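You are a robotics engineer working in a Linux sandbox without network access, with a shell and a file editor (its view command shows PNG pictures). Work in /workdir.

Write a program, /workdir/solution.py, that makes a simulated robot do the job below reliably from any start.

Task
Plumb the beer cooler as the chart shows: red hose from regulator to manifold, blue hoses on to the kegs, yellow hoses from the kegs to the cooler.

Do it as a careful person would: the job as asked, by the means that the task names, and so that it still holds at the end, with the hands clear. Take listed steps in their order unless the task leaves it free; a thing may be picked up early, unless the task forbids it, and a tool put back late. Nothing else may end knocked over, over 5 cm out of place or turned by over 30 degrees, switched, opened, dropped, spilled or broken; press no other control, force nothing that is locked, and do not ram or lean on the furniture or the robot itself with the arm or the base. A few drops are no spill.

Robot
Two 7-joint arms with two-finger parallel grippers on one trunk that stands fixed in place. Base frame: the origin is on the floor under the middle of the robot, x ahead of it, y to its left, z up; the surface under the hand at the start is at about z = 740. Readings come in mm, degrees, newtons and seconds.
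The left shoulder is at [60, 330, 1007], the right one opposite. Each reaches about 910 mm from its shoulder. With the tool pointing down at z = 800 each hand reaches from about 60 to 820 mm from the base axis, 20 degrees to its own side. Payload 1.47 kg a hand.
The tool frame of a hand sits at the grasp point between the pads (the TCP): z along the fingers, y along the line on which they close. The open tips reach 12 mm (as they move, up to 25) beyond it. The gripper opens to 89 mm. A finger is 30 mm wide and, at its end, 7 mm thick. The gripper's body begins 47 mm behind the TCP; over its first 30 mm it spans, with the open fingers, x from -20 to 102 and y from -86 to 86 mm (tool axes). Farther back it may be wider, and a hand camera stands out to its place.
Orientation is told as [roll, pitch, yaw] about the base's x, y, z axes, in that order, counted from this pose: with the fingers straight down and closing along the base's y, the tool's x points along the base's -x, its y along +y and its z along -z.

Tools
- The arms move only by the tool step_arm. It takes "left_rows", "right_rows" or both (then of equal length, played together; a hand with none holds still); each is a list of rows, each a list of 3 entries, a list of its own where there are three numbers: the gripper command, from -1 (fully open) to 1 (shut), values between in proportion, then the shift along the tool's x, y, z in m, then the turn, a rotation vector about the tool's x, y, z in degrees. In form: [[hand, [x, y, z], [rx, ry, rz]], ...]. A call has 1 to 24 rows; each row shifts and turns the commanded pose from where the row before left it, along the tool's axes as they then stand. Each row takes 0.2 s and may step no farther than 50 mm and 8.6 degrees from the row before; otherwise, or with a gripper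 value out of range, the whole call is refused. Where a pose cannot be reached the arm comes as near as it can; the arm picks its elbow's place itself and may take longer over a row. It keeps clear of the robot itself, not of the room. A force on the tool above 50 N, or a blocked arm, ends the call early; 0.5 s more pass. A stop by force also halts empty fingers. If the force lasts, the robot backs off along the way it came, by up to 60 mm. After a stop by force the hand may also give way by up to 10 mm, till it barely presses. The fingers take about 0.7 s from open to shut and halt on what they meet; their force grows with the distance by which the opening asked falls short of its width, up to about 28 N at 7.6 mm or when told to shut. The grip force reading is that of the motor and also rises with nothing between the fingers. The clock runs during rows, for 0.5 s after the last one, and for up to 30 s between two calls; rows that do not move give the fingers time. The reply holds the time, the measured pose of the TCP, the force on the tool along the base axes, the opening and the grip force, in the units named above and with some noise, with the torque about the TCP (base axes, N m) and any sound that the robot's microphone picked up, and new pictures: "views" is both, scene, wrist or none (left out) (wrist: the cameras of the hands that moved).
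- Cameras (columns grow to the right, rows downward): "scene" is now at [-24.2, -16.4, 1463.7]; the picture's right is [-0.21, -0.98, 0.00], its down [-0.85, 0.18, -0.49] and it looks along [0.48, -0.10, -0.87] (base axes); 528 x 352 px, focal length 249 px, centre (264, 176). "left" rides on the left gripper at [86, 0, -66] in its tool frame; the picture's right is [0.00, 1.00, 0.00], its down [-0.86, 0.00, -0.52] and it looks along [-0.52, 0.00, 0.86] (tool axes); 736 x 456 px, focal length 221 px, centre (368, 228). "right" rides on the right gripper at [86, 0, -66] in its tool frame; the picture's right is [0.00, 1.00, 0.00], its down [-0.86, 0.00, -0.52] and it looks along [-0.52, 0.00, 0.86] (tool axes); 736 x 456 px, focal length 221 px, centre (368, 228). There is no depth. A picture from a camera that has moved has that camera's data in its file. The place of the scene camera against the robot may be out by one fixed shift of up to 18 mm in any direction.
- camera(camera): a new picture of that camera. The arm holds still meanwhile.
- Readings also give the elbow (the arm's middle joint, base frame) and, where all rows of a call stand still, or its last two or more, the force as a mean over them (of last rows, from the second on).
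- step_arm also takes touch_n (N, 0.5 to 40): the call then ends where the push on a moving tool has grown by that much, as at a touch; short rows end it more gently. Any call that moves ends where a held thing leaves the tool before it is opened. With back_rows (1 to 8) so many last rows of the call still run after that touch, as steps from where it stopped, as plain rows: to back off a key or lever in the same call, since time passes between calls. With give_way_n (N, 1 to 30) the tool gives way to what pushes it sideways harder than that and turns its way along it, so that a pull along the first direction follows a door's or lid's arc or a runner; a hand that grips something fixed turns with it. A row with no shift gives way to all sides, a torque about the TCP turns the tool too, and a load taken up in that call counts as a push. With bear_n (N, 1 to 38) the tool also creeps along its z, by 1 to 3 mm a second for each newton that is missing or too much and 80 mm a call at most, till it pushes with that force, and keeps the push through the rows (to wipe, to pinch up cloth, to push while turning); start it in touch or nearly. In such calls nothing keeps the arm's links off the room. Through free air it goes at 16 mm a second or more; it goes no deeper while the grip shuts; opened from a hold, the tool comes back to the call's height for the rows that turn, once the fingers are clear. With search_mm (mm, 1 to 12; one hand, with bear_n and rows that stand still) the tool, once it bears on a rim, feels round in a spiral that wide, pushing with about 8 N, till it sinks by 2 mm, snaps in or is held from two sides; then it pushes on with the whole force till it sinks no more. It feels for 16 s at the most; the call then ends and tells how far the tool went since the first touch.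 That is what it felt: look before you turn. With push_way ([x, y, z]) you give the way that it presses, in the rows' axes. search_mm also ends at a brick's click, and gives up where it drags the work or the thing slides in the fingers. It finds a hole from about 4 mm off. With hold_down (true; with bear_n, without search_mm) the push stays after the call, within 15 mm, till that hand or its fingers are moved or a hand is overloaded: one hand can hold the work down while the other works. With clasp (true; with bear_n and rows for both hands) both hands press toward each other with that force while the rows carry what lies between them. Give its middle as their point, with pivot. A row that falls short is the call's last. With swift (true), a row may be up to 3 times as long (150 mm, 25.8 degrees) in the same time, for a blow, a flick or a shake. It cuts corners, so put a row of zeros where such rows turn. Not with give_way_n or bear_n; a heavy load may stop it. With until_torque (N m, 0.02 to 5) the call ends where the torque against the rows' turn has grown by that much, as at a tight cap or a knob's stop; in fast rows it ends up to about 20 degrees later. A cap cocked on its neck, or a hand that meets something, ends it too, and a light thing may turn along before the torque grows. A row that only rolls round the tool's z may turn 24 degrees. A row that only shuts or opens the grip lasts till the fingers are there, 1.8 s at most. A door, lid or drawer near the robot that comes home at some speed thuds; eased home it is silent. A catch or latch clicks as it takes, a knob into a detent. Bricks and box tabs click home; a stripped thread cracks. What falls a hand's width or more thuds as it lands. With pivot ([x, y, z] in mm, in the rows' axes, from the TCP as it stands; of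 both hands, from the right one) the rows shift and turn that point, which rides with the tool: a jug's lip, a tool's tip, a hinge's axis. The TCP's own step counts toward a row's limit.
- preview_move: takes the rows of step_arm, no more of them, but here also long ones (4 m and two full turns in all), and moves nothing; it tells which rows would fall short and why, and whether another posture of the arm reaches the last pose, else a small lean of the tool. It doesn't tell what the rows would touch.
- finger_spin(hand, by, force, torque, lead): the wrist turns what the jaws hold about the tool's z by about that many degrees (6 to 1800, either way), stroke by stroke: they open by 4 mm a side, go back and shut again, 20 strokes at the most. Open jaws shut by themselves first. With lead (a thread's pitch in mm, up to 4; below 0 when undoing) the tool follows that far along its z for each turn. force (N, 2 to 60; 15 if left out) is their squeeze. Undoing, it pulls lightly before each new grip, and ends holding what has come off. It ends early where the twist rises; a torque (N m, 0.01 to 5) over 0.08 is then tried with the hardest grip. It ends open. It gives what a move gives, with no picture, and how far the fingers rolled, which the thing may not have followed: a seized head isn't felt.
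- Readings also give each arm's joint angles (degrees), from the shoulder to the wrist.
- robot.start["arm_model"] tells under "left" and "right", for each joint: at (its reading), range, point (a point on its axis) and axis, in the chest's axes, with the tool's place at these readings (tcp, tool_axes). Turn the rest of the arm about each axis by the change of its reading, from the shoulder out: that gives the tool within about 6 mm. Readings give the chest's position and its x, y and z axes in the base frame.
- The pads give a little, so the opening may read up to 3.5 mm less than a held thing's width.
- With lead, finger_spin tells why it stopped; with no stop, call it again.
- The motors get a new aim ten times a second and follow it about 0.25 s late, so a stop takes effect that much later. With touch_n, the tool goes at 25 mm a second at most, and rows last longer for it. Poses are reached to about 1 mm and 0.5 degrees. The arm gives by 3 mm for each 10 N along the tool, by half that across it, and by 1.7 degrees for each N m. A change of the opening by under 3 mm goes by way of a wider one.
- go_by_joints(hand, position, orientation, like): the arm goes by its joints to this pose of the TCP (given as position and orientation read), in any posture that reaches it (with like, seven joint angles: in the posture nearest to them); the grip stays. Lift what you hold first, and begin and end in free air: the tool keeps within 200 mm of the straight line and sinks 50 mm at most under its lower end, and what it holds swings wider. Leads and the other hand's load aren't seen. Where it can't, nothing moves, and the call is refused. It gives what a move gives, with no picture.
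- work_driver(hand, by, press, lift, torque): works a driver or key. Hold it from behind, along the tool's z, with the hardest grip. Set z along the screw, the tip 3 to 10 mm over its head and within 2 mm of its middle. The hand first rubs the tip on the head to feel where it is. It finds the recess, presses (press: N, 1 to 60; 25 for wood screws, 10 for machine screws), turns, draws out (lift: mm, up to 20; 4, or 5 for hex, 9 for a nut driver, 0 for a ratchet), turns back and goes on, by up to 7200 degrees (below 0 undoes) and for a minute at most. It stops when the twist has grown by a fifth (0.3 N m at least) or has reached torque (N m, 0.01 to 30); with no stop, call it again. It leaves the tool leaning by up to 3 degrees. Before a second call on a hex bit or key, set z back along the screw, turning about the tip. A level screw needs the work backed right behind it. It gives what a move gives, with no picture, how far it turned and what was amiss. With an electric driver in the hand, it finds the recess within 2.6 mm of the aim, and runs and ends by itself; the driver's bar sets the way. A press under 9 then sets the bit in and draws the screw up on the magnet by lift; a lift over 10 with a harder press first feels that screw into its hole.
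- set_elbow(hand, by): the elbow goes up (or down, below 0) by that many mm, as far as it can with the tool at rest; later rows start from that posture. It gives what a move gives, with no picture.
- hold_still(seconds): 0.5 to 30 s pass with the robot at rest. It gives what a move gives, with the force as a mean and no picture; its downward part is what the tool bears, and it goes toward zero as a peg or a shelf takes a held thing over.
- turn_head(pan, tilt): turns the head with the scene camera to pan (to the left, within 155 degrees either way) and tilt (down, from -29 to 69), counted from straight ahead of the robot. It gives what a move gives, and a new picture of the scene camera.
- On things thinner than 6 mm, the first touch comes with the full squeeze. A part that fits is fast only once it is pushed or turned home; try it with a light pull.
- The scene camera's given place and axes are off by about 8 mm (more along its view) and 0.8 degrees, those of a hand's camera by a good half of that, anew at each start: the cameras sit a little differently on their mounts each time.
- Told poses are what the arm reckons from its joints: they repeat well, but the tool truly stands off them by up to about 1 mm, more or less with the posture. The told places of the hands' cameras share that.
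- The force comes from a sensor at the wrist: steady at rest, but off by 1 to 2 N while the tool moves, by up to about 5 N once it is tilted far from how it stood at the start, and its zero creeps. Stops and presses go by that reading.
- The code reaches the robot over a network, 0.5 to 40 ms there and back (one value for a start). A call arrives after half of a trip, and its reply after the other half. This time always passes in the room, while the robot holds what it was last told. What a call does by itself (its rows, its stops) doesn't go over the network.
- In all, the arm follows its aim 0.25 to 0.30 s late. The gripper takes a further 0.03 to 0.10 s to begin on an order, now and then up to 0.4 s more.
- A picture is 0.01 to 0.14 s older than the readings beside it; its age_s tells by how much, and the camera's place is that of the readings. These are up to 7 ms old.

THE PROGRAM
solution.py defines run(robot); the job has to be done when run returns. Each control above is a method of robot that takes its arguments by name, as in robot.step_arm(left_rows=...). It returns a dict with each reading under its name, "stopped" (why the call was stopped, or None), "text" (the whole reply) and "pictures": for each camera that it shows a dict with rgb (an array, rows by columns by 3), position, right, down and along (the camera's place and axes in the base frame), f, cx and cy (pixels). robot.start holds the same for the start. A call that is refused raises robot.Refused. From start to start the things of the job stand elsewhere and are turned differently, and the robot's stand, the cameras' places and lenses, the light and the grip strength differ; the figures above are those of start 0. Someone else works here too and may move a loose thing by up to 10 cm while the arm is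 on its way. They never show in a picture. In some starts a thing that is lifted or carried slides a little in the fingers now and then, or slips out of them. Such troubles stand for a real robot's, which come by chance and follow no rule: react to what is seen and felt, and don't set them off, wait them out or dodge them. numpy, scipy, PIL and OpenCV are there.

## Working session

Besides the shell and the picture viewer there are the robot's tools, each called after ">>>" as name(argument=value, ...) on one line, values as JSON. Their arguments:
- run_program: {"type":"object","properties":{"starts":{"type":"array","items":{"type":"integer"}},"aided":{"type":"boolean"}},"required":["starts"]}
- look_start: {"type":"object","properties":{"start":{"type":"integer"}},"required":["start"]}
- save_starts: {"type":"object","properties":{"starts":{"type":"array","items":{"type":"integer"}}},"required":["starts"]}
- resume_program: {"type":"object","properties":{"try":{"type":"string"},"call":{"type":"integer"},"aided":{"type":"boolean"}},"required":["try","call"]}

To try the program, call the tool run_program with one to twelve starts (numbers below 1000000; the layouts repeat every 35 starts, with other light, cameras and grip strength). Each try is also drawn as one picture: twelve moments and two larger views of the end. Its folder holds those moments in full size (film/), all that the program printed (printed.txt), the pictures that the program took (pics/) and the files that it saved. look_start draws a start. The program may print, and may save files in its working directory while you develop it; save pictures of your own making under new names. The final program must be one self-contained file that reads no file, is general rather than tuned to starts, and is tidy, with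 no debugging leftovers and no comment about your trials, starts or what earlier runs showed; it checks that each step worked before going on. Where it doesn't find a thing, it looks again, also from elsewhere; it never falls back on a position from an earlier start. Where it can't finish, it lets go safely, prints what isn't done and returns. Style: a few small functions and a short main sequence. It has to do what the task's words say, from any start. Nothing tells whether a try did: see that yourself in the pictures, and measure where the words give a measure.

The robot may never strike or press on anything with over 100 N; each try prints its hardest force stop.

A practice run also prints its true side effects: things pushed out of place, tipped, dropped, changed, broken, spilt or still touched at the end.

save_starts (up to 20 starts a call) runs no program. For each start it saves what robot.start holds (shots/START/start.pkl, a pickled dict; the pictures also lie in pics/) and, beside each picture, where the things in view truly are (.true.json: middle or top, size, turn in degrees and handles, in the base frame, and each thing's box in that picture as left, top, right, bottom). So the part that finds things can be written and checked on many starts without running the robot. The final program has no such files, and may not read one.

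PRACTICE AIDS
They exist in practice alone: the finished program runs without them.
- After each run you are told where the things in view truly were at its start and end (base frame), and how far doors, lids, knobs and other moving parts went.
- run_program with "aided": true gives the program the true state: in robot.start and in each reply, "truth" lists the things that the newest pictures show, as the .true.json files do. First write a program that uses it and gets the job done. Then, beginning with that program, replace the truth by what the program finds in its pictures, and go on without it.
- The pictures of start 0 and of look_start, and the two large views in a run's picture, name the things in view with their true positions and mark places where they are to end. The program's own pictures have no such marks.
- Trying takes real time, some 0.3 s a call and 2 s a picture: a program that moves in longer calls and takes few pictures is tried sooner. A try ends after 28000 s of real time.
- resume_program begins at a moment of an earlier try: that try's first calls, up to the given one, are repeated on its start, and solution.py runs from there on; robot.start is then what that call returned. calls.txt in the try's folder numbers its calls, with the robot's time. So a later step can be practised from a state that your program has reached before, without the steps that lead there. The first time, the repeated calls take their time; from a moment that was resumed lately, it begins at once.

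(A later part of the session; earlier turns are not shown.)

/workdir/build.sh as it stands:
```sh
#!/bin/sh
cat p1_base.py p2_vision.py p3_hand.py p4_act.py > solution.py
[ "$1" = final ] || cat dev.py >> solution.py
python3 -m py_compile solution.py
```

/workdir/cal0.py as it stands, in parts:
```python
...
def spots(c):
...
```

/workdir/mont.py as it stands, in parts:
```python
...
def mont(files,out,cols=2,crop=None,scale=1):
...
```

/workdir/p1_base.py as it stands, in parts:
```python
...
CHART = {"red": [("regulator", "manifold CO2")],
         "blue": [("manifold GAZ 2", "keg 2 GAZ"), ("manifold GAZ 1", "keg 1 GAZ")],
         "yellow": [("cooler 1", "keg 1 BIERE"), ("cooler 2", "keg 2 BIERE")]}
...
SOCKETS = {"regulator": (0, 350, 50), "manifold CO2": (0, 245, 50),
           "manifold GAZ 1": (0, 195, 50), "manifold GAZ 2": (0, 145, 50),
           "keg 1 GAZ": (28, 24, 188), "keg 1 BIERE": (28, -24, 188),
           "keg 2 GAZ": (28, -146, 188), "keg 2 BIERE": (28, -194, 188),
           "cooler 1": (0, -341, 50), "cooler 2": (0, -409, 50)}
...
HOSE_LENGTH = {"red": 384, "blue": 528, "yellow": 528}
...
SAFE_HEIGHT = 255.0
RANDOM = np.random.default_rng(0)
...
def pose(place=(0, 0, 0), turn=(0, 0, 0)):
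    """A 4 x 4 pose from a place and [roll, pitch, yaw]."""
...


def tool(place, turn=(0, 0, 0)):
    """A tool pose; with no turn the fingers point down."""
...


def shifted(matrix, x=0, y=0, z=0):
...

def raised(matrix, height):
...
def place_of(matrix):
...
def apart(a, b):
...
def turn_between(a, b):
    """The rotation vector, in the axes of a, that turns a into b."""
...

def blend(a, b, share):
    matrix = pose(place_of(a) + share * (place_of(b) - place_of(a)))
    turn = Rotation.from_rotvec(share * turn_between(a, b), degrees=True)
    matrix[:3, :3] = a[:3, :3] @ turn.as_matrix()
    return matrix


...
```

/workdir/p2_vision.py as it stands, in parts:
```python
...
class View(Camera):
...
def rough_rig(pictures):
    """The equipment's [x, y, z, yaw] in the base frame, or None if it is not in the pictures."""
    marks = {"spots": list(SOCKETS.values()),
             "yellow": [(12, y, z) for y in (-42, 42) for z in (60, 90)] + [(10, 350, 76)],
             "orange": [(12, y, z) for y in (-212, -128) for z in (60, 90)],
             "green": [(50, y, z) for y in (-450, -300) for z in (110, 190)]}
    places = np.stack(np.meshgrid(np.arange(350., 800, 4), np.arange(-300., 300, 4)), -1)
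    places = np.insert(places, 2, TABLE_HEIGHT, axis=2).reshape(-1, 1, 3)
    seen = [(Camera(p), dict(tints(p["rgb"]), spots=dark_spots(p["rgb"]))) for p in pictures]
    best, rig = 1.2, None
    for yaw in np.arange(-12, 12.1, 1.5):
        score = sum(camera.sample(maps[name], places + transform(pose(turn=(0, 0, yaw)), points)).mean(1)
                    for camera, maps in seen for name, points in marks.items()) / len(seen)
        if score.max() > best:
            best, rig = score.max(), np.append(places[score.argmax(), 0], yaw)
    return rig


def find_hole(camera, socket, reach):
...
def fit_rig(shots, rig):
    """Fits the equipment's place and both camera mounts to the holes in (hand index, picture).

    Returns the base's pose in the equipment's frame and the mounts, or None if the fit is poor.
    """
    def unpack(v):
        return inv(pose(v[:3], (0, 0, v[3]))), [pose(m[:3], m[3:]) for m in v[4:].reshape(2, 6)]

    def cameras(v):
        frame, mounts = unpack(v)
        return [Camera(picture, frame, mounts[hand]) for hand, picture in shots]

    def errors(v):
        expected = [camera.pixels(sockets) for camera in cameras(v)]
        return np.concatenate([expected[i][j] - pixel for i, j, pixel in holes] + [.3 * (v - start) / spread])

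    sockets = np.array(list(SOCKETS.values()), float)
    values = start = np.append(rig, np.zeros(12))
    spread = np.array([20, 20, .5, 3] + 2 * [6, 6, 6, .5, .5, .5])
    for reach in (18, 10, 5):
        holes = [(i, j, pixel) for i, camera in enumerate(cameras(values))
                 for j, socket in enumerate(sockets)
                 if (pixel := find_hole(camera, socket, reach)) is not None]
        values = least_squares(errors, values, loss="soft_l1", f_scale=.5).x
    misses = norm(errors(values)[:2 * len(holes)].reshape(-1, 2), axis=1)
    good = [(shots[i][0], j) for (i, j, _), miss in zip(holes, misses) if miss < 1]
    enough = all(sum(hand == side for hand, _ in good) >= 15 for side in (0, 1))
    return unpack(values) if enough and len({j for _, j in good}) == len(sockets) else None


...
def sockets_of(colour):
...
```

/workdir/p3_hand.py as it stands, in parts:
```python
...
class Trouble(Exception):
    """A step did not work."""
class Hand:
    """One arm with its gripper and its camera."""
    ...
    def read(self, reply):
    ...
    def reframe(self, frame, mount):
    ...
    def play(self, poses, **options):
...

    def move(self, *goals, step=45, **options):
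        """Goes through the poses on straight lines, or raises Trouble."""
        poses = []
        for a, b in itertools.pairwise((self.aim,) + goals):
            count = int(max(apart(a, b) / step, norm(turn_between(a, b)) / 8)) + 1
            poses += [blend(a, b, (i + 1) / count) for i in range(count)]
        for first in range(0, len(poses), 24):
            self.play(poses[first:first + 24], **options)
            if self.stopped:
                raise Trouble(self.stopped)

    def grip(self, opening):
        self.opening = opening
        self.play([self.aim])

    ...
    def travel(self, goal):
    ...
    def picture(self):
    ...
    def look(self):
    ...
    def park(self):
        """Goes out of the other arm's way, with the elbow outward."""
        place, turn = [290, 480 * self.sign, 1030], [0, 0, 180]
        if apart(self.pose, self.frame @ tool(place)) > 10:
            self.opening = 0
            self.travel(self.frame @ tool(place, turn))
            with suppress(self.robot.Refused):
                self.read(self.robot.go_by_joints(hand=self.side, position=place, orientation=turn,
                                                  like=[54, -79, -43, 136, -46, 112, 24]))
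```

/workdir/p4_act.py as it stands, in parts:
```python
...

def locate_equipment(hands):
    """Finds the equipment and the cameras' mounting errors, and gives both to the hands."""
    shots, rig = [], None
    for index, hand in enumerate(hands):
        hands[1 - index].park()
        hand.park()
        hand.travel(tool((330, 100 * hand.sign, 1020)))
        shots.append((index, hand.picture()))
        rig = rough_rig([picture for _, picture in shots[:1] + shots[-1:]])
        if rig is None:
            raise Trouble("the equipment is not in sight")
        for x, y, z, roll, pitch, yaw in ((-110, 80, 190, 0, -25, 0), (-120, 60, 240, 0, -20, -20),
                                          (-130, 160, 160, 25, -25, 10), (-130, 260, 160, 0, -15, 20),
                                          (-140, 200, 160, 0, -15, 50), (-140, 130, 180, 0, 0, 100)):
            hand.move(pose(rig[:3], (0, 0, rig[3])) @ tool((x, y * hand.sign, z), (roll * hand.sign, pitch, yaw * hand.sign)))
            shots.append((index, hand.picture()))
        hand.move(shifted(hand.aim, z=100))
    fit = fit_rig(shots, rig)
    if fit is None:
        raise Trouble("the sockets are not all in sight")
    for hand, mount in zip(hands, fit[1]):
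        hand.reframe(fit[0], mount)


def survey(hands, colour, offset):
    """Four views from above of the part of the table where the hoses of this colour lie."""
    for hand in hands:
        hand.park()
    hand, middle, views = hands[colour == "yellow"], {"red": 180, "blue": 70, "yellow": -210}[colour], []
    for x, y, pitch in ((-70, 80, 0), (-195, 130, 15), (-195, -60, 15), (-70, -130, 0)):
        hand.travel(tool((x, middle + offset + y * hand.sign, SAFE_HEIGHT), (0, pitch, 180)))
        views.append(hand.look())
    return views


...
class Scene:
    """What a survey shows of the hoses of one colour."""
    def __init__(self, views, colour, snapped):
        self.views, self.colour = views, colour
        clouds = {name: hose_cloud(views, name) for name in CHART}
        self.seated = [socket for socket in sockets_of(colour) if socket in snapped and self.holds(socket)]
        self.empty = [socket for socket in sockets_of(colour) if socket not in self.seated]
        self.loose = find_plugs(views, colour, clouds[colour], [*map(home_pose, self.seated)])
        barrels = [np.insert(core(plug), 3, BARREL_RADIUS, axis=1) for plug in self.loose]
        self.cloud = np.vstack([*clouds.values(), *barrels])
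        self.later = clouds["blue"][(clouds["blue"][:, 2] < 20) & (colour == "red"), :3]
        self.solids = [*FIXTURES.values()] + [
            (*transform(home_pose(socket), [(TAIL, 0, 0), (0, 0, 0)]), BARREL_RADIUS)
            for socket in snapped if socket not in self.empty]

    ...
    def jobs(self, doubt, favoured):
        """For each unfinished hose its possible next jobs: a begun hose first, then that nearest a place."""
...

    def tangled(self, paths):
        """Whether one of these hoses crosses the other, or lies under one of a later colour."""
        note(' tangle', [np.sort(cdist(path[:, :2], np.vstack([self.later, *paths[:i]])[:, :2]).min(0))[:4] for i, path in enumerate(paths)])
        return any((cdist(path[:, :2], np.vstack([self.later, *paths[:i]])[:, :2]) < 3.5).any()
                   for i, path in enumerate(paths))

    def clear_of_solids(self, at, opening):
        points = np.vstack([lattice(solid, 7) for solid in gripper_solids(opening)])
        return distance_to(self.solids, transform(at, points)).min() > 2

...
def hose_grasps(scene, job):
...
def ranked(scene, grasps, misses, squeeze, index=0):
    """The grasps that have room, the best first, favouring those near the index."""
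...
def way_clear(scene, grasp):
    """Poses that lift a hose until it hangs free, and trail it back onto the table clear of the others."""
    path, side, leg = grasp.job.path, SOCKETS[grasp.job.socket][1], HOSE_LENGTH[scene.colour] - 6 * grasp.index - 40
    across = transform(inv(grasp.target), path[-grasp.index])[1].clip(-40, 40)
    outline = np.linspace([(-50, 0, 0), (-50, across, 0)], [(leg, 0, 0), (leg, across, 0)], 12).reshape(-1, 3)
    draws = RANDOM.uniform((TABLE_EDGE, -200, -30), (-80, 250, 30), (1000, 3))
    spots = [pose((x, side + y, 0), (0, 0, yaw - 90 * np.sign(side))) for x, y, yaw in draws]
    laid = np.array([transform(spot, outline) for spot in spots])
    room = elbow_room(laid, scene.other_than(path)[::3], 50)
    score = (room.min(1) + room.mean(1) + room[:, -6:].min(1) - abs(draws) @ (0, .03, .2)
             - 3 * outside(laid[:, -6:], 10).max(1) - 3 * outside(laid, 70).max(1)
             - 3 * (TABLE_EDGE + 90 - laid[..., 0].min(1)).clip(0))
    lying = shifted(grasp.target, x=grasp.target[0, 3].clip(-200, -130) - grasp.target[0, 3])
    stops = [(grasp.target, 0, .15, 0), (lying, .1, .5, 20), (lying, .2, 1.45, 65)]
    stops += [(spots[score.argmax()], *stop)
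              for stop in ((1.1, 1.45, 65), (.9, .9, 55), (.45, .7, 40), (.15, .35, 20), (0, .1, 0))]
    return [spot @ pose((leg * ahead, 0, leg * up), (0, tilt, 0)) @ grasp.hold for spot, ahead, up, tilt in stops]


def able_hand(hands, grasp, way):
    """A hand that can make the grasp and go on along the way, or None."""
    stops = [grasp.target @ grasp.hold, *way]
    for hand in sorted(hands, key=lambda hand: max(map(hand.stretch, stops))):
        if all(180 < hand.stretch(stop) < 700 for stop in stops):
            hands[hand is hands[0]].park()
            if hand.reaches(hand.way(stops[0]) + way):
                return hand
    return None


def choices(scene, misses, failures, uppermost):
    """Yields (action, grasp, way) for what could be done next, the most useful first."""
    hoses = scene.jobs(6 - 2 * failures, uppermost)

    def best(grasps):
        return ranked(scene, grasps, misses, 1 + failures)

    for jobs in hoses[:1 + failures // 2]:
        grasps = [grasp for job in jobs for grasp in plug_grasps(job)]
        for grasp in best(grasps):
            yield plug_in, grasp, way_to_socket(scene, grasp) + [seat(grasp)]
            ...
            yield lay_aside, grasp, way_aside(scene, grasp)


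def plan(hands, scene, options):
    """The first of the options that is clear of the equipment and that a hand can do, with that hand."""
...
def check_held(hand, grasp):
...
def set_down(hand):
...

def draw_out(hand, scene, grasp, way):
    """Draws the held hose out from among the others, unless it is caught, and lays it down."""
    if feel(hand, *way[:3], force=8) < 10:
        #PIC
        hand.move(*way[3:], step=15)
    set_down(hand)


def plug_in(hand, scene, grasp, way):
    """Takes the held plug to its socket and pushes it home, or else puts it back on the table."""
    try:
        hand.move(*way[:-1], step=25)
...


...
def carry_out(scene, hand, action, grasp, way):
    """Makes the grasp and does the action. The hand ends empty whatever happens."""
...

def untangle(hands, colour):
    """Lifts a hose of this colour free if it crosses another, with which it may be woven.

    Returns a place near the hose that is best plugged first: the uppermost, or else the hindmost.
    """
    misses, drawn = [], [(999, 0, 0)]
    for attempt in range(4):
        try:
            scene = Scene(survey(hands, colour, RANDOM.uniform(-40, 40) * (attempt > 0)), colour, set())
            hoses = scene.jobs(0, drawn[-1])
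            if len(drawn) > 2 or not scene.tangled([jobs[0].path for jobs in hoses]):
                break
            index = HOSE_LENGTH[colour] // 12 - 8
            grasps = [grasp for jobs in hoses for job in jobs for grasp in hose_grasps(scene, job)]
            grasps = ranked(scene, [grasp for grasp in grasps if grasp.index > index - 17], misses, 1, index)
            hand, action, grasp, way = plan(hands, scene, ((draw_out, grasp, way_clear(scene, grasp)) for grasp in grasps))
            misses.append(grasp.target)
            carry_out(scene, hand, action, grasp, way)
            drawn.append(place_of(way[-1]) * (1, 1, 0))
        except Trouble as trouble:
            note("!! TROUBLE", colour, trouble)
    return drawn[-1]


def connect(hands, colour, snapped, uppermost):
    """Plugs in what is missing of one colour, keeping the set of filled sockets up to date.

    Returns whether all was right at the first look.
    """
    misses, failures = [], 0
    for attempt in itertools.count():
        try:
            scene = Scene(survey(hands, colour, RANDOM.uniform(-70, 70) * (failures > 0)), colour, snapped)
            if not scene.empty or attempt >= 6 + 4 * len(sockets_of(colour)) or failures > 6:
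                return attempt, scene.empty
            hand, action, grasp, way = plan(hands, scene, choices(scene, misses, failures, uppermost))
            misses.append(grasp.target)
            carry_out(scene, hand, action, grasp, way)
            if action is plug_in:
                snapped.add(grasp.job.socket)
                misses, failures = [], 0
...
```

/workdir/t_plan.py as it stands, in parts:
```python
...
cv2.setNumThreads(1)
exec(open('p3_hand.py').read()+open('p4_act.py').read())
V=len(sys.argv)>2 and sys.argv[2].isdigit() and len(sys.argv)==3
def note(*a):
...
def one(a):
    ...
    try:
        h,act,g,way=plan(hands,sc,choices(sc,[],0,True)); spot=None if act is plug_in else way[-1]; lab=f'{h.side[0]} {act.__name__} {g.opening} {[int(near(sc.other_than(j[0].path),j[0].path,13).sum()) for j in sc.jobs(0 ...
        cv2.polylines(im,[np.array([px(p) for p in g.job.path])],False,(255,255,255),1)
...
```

View /workdir/v/m.png

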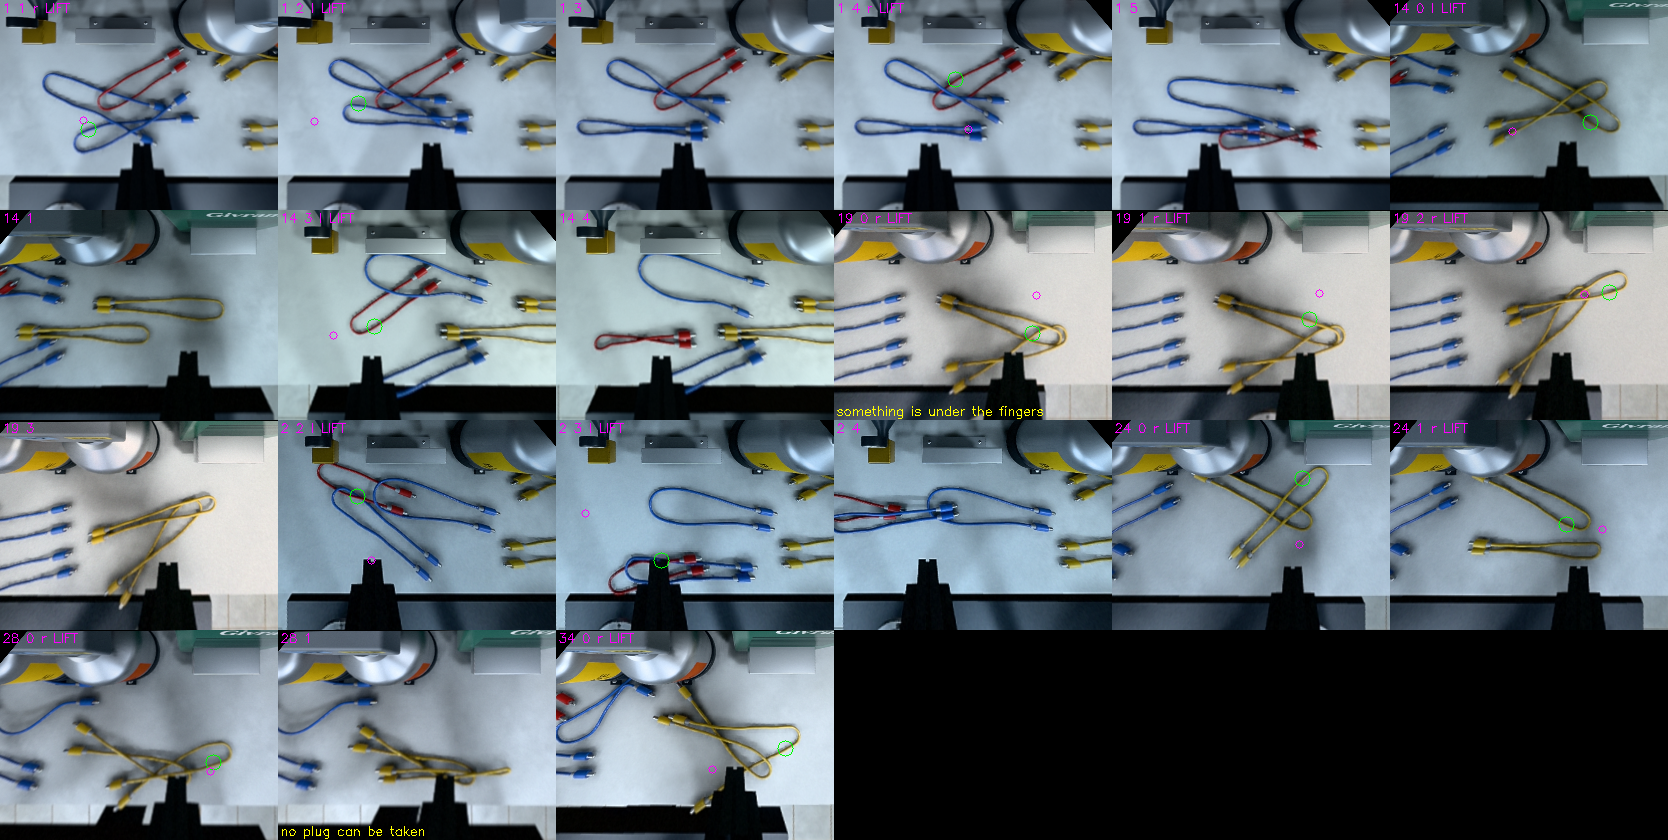

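```bash
cd /workdir && ls runs/013_start34 runs/013_start34/pics | tail -22 | tr '\n' ' '; tail -4 runs/013_start34/calls.txt | cut -c1-600; grep -n -i thud runs/013_start34/log.txt runs/013_start24/log.txt | cut -c1-250; grep -h SHORT runs/01[123]*/log.txt | cut -c1-170 | head -30; python3 seg.py 013_start28 1 | cut -c1-200 | head -20;  python3 seg.py 013_start2 1b | cut -c1-200
```

```text
041_right.json 041_right.png 043_right.json 043_right.png 046_right.json 046_right.png 048_right.json 048_right.png 055_right.json 055_right.png 058_right.json 058_right.png 060_right.json 060_right.png 063_right.json 063_right.png 071_right.json 071_right.png 083_scene.json 083_scene.png 084_right.json 084_right.png 69 134.3 s step_arm
70 135.1 s step_arm
71 140.4 s step_arm
72 141.2 s step_arm
runs/013_start34/log.txt:84:   #70 t134 R 1 <-232.7 73.8 393.9|0.2 -65.2 -89.9> F [0.3, -0.5, -0.4] gap 20.4 J [75, -21, -64] HEARD thud
runs/013_start24/log.txt:124:   #99 t206 R 1 <-118.2 -190.6 407.0|0.7 -64.8 -113.0> F [-2.3, 1.0, -0.6] gap 19.5 J [175, -93, 2] HEARD thud
   #63 t106 L 23 <-203.3 -337.0 254.3|-0.1 0.1 -124.3> F [-0.1, 0.3, -0.7] gap 0.0 J [68, -16, 117] SHORT
   #97 t205 R 24 <-118.2 -190.5 407.1|0.7 -64.7 -113.0> F [-2.2, 1.4, -0.9] gap 5.7 J [175, -93, 2] SHORT
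   #100 t207 R 12 touch_n <-118.1 -190.6 406.9|0.7 -64.8 -113.0> F [-2.4, 0.9, -0.5] gap 19.5 J [175, -93, 2] SHORT
   #68 t133 R 24 <-232.8 73.9 394.3|0.2 -65.2 -89.9> F [0.5, -0.2, -1.1] gap 5.3 J [75, -21, -64] SHORT
   #71 t135 R 12 touch_n <-232.7 73.9 393.9|0.2 -65.2 -89.9> F [0.1, -0.3, -0.4] gap 20.4 J [75, -21, -64] SHORT
SURVEY 1 yellow [V83 V85 V87 V89]
 plug yellow <-142.1 -73.6 8.0|0.0 0.0 59.2> mis 0.06 err [-1.38, -1.49, -0.15]
 plug yellow <-178.4 -58.8 8.0|0.0 0.0 80.5> mis 0.08 err [-1.33, -1.5, -1.15]
 plug yellow <-232.1 -120.4 8.0|0.0 0.0 93.6> mis 0.22 err [-2.52, -2.09, -1.15]
 plug yellow <-249.8 -128.0 8.0|0.0 0.0 89.2> mis 0.22 err [-0.01, -0.66, -0.15]
 costs {(0, 1):4 (0, 2):18 (0, 3):25 (1, 2):18 (1, 3):26 (2, 3):9} [[0 1] [2 3]]
 tangle [[] [0.68, 0.85, 0.9, 1.13]]
  option <-221.4 -376.2 41.8|0.0 0.0 -81.4> 20 1.35 20.00 5.48
   #90 preview right right hand would fall short: row 7, 8 (row 7: the arm is stretched; short by 49.0 mm and 3.0 degrees; another posture of the arm reaches the last pose)
  option <-222.3 -370.3 41.7|0.0 0.0 -79.9> 20 0.61 20.00 4.98
   #91 preview right right hand would fall short: row 7, 8 (row 7: the arm is stretched; short by 29.0 mm and 1.0 degrees; another posture of the arm reaches the last pose)
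   #92 preview right right hand would fall short: row 7 (row 7: the arm is stretched; short by 24.0 mm and 1.0 degrees; another posture of the arm reaches the last pose)
   #93 preview right right hand would fall short: row 7, 8 (row 7: the arm is stretched; short by 80.0 mm and 7.0 degrees; another posture of the arm reaches the last pose)
!! TROUBLE yellow no plug can be taken
   #94 t182 R 14 <-309.1 -529.7 290.3|0.1 -0.1 179.9> F [-0.2, 0.0, -0.1] gap 0.0 J [50, -42, 20]
   #95 t183 R go_by_joints <-309.3 -529.4 290.4|0.1 -0.1 179.9> F [-0.1, -0.3, 0.1] gap 0.0 J [52, -42, 22]

SURVEY 1b blue [V54 V56 V58 V60]
 plug blue <-227.9 116.2 8.0|0.0 0.0 -128.6> mis 0.05 err [1.28, -0.77, -0.15]
 plug blue <-113.5 -16.0 8.0|0.0 0.0 -106.5> mis 0.05 err [1.4, -1.32, -0.15]
 plug blue <-261.3 137.8 8.0|0.0 0.0 -129.6> mis 0.07 err [1.87, -1.06, -0.15]
 plug blue <-154.1 -3.7 8.0|0.0 0.0 -104.1> mis 0.06 err [1.9, -1.02, -0.15]
 costs {(0, 1):18 (0, 2):4 (0, 3):21 (1, 2):21 (1, 3):-1 (2, 3):23} [[0 2] [1 3]]
 tangle [[] [17.05, 17.36, 18.29, 18.63]]
```

```bash
cd /workdir && python3 - <<'E'
import glob,os
from mont import mont
fs=[]
for r in ('19','2','28'):
    for f in sorted(glob.glob(f'runs/013_start{r}/pics/*_scene.png'))[1:]:
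        n=int(os.path.basename(f)[:3]); fs+=[f]+glob.glob(f'runs/013_start{r}/pics/{n+1:03d}_*.png')
print(fs)
from PIL import Image
import numpy as np
mont([np.array(Image.open(f).convert('RGB').resize((560,360))) for f in fs],'v/m.png',4)
E
```

```text
['runs/013_start19/pics/103_scene.png', 'runs/013_start19/pics/104_right.png', 'runs/013_start19/pics/139_scene.png', 'runs/013_start19/pics/140_right.png', 'runs/013_start2/pics/106_scene.png', 'runs/013_start2/pics/107_left.png', 'runs/013_start2/pics/142_scene.png', 'runs/013_start2/pics/143_left.png', 'runs/013_start28/pics/090_scene.png', 'runs/013_start28/pics/091_right.png']
```

View /workdir/v/m.png

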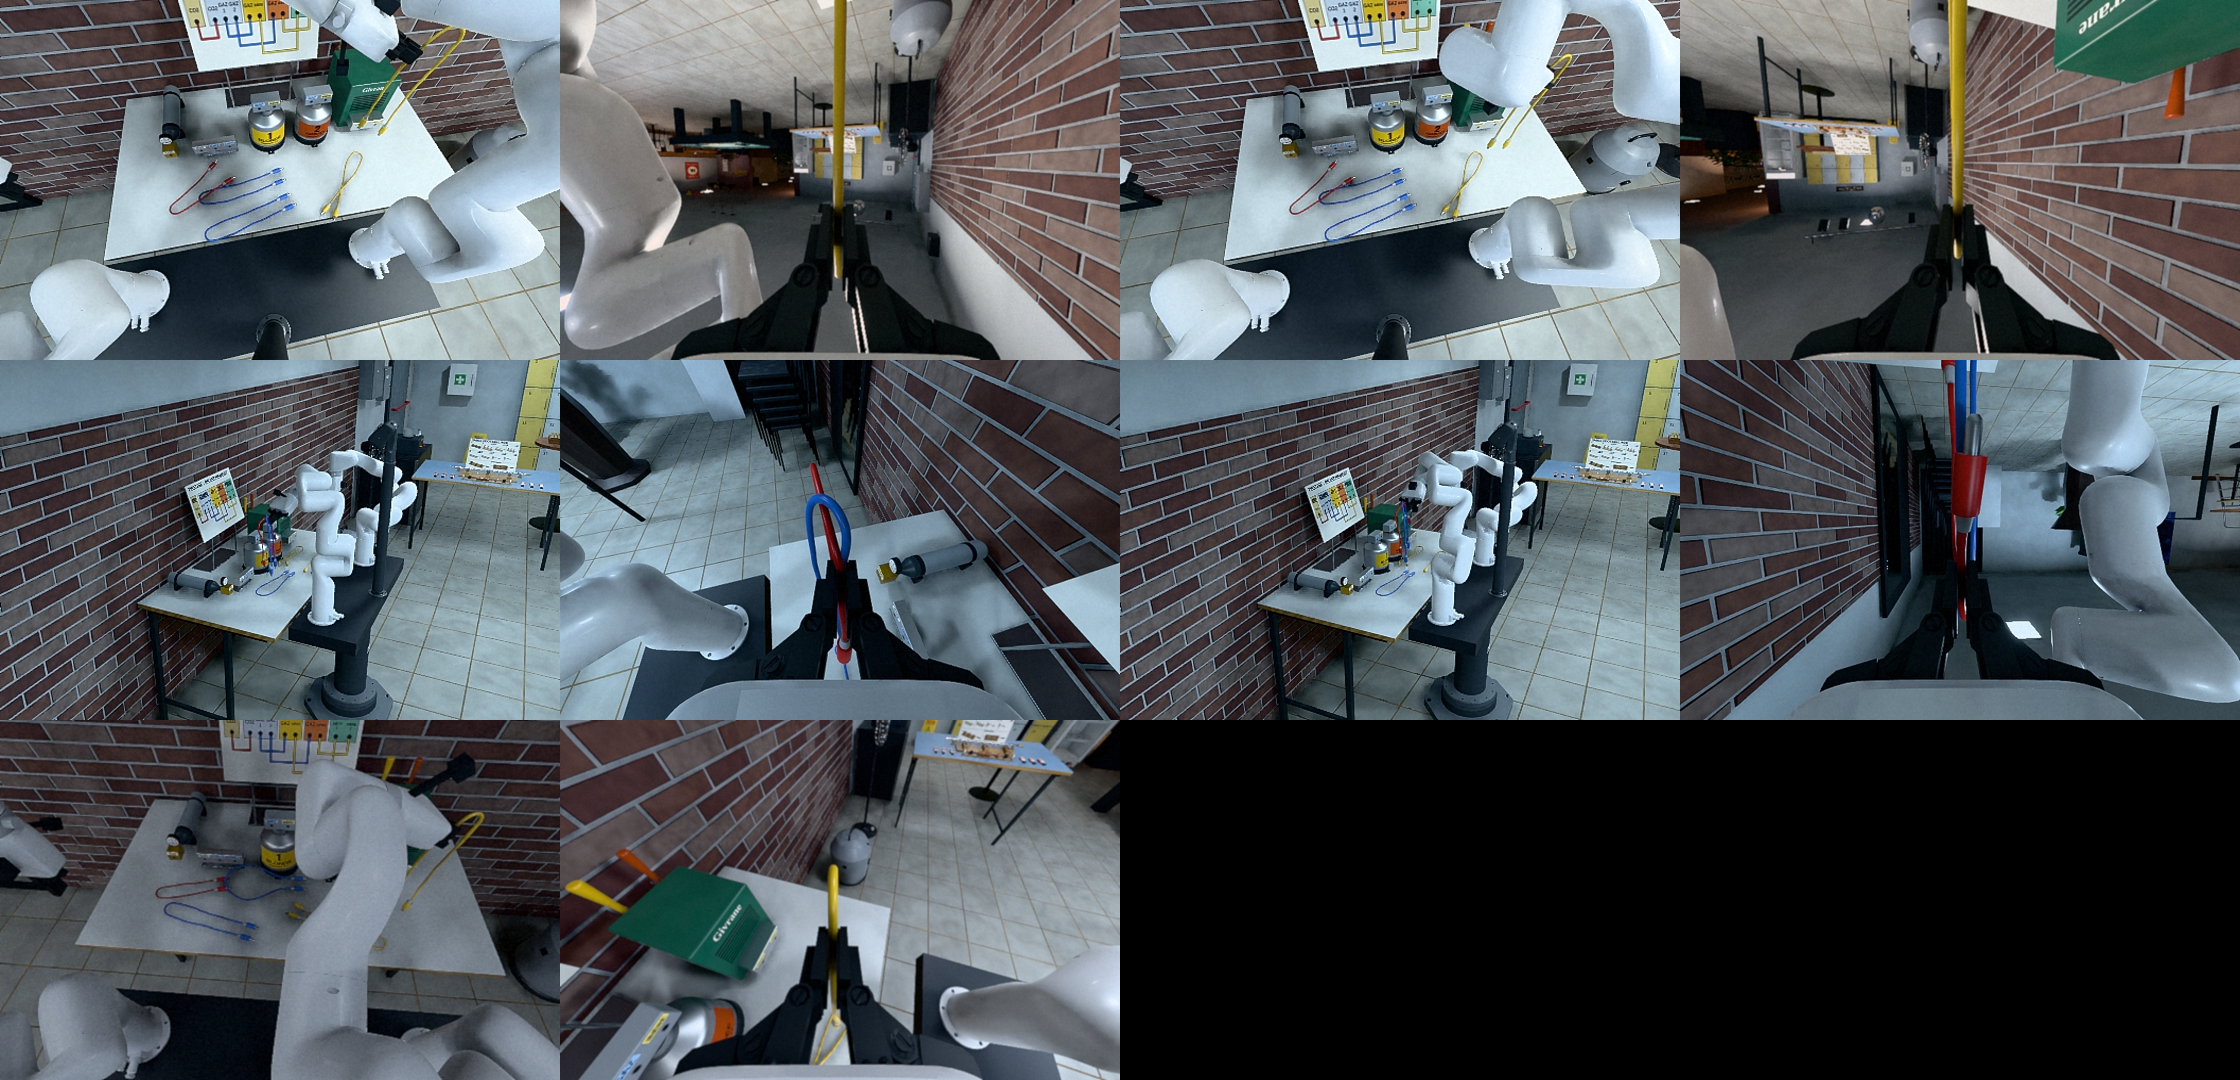

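```bash
cd /workdir && cp p4_act.py v/p4_013.py && cp p3_hand.py v/p3_013.py && python3 - <<'E'
def rep(a,b,new):
    global s
    i=s.index(a); j=s.index(b,i) if b else len(s); s=s[:i]+new+s[j:]
s=open('p3_hand.py').read()
rep('    def move(','    def grip(','''    def move(self, *goals, step=45, **options):
        """Goes through the poses on straight lines, or raises Trouble."""
        while goals:
            poses = [blend(a, b, share) for a, b in itertools.pairwise((self.aim, *goals))
                     for share in np.linspace(0, 1, strides(a, b, step) + 1)[1:]]
            poses, goals = poses[:24], poses[24:]
            self.play(poses, **options)
            if self.stopped or strides(self.pose, poses[-1], 15) > 2:
                raise Trouble(self.stopped or "the arm fell short")

''')
rep('        place, turn = [290',None,'''        place, turn = [290, 480 * self.sign, 1030], [0, 0, 180]
        if apart(self.pose, self.frame @ tool(place)) > 10:
            self.move(raised(self.aim, SAFE_HEIGHT))
            with suppress(Trouble):
                self.travel(self.frame @ tool(place, turn))
            with suppress(self.robot.Refused):
                self.read(self.robot.go_by_joints(hand=self.side, position=place, orientation=turn,
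                                                  like=[54, -79, -43, 136, -46, 112, 24]))
        self.opening = 0
''')
open('p3_hand.py','w').write(s)
s=open('p1_base.py').read()
s=s.replace('''def blend(''','''def strides(a, b, step):
    """How many rows lead from a to b."""
    return int(max(apart(a, b) / step, norm(turn_between(a, b)) / 8)) + 1


def blend(''')
open('p1_base.py','w').write(s)

s=open('p4_act.py').read()
rep('def locate_equipment(','def survey(','''def inspect_equipment(hands, offset):
    """Looks at the sockets with each hand in turn: the equipment's frame and the cameras' mounts."""
    shots = []
    for index, hand in enumerate(hands):
        hands[1 - index].park()
        hand.park()
        hand.travel(pose(offset) @ tool((330, 100 * hand.sign, 1020)))
        shots.append((index, hand.picture()))
        rig = rough_rig([picture for _, picture in shots[:1] + shots[-1:]])
        for outlook in np.multiply(OUTLOOKS, (1, hand.sign, 1, hand.sign, 1, hand.sign)):
            hand.move(pose(rig[:3] + offset, (0, 0, rig[3])) @ tool(outlook[:3], outlook[3:]))
            shots.append((index, hand.picture()))
        hand.move(shifted(hand.aim, z=100))
    return fit_rig(shots, rig)


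def locate_equipment(hands):
    """Finds the equipment, if need be from several places, and makes its frame that of the hands."""
    for offset in ((0, 0, 0), (-20, 40, 30), (0, -40, 50)):
        with suppress(Trouble):
            frame, mounts = inspect_equipment(hands, offset)
            for hand, mount in zip(hands, mounts):
                hand.reframe(frame, mount)
            return
    raise Trouble("the equipment was not found")


''')
rep('    def tangled(','    def clear_of_solids','')
s=s.replace('''        self.later = clouds["blue"][(clouds["blue"][:, 2] < 20) & (colour == "red"), :3]
''','''        self.under_red = clouds["blue"][(clouds["blue"][:, 2] < 20) & (colour == "red"), :3]
''')
rep('    lying = shifted(grasp.target','def able_hand','''    lying = shifted(grasp.target, x=grasp.target[0, 3].clip(-200, -130) - grasp.target[0, 3])
    stops = [(grasp.target, 0, .15), (lying, .1, .5), (lying, .2, 1.45)]
    stops += [(spots[score.argmax()], *stop) for stop in ((1, 1.45), (.9, .9), (.45, .7), (.15, .35), (0, .1))]
    return [spot @ pose((leg * ahead, 0, leg * up)) @ grasp.hold for spot, ahead, up in stops]


''')
s=s.replace('''def choices(''','''def crossings(scene, hoses, jobs):
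    """Where along its path a hose crosses the other of its colour, or the red one runs under a blue."""
    others = np.vstack([scene.under_red] + [other[0].path for other in hoses if other is not jobs])
    return [np.flatnonzero((cdist(job.path[:, :2], others[:, :2]) < 3.5).any(1)) for job in jobs]


def lifts(scene, hoses, misses, failures):
    """Yields (action, grasp, way) for lifting a hose near its bend so that no other stays hooked on it."""
    middle = HOSE_LENGTH[scene.colour] // 12
    grasps = [grasp for jobs in hoses for job, crossed in zip(jobs, crossings(scene, hoses, jobs))
              for grasp in hose_grasps(scene, job)
              if grasp.index > crossed[crossed < middle + 2].max(initial=middle - 25)]
    for grasp in ranked(scene, grasps, misses, 1 + failures, middle - 8):
        yield draw_out, grasp, way_clear(scene, grasp)


def choices(''')
rep('def draw_out(','def plug_in(','''def draw_out(hand, scene, grasp, way):
    """Draws the held hose out from among the others, unless it is caught, and lays it down."""
    try:
        hand.move(*way[:3], step=5, touch_n=8)
        check_held(hand, grasp)
        hand.move(*way[3:], step=15)
    finally:
        set_down(hand)


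''')
rep('def untangle(',None,'''def untangle(hands, colour):
    """Lifts a hose of this colour free if it crosses another, with which it may be woven.

    Returns a place near the hose that is best plugged first: the uppermost, or else the hindmost.
    """
    misses, behind = [], (999, 0, 0)
    for failures in range(4):
        try:
            scene = Scene(survey(hands, colour, failures), colour, set())
            hoses = scene.jobs(0, behind)
            if not any(len(crossings(scene, hoses, jobs)[0]) for jobs in hoses):
                break
            hand, action, grasp, way = plan(hands, scene, lifts(scene, hoses, misses, failures))
            misses.append(grasp.target)
            carry_out(scene, hand, action, grasp, way)
            return place_of(way[-1]) * (1, 1, 0)
        except Trouble as trouble:
            note("!! TROUBLE", colour, trouble)
    return behind


def connect(hands, colour, snapped, uppermost):
    """Plugs in hoses of one colour until all their plugs are seen to be home.

    Returns whether they were so at the first look.
    """
    misses, failures = [], 0
    for attempt in range(8 + 5 * len(sockets_of(colour))):
        try:
            scene = Scene(survey(hands, colour, failures), colour, snapped)
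            if not scene.empty:
                return attempt == 0
            hand, action, grasp, way = plan(hands, scene, choices(scene, misses, failures, uppermost))
            misses.append(grasp.target)
            carry_out(scene, hand, action, grasp, way)
            if action is plug_in:
                snapped.add(grasp.job.socket)
                misses, failures = [], 0
        except Trouble as trouble:
            note("!! TROUBLE", colour, trouble)
            failures += 1
            if failures > 7:
                break
    raise Trouble(f"the {colour} plugs could not all be put home")


def run(robot):
    hands, snapped = [Hand(robot, "left"), Hand(robot, "right")], set()
    try:
        locate_equipment(hands)
        uppermost = {colour: untangle(hands, colour) for colour in reversed(CHART)}
        for _ in range(4):
            if all([connect(hands, colour, snapped, uppermost[colour]) for colour in CHART]):
                break
        print("All five hoses are plugged in as the chart shows.")
    except (Trouble, robot.Refused) as trouble:
        print(f"Not finished: {trouble}. Never plugged:", [name for name in SOCKETS if name not in snapped])
    for hand in hands:
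        with suppress(Trouble, robot.Refused):
            hand.park()
''')
s=s.replace('''def survey(hands, colour, offset):
    """Four views from above of the part of the table where the hoses of this colour lie."""
''','''def survey(hands, colour, failures):
    """Four views from above of where the hoses of this colour lie; after a failure, from other places."""
    offset = RANDOM.uniform(-70, 70) if failures else 0
''')
open('p4_act.py','w').write(s)

s=open('p2_vision.py').read()
s=s.replace('''in the base frame, or None if it is not in the pictures."""''','''in the base frame."""''').replace('''    return rig

''','''    if rig is None:
        raise Trouble("the equipment is not in sight")
    return rig

''').replace('''and the mounts, or None if the fit is poor.''','''and the mounts.''').replace('''    return unpack(values) if enough and len({j for _, j in good}) == len(sockets) else None
''','''    if not enough or len({j for _, j in good}) < len(sockets):
        raise Trouble("the sockets are not all in sight")
    return unpack(values)
''')
open('p2_vision.py','w').write(s)
E
sed -i 's/sc.jobs(0)/sc.jobs(0,(999,0,0))/; s/choices(sc,\[\],0,True)/choices(sc,[],int(os.environ.get("F",0)),(999,0,0))/' t_plan.py
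./build.sh; python3 -m pyflakes solution.py 2>/dev/null | head
```

```text
(no output)
```

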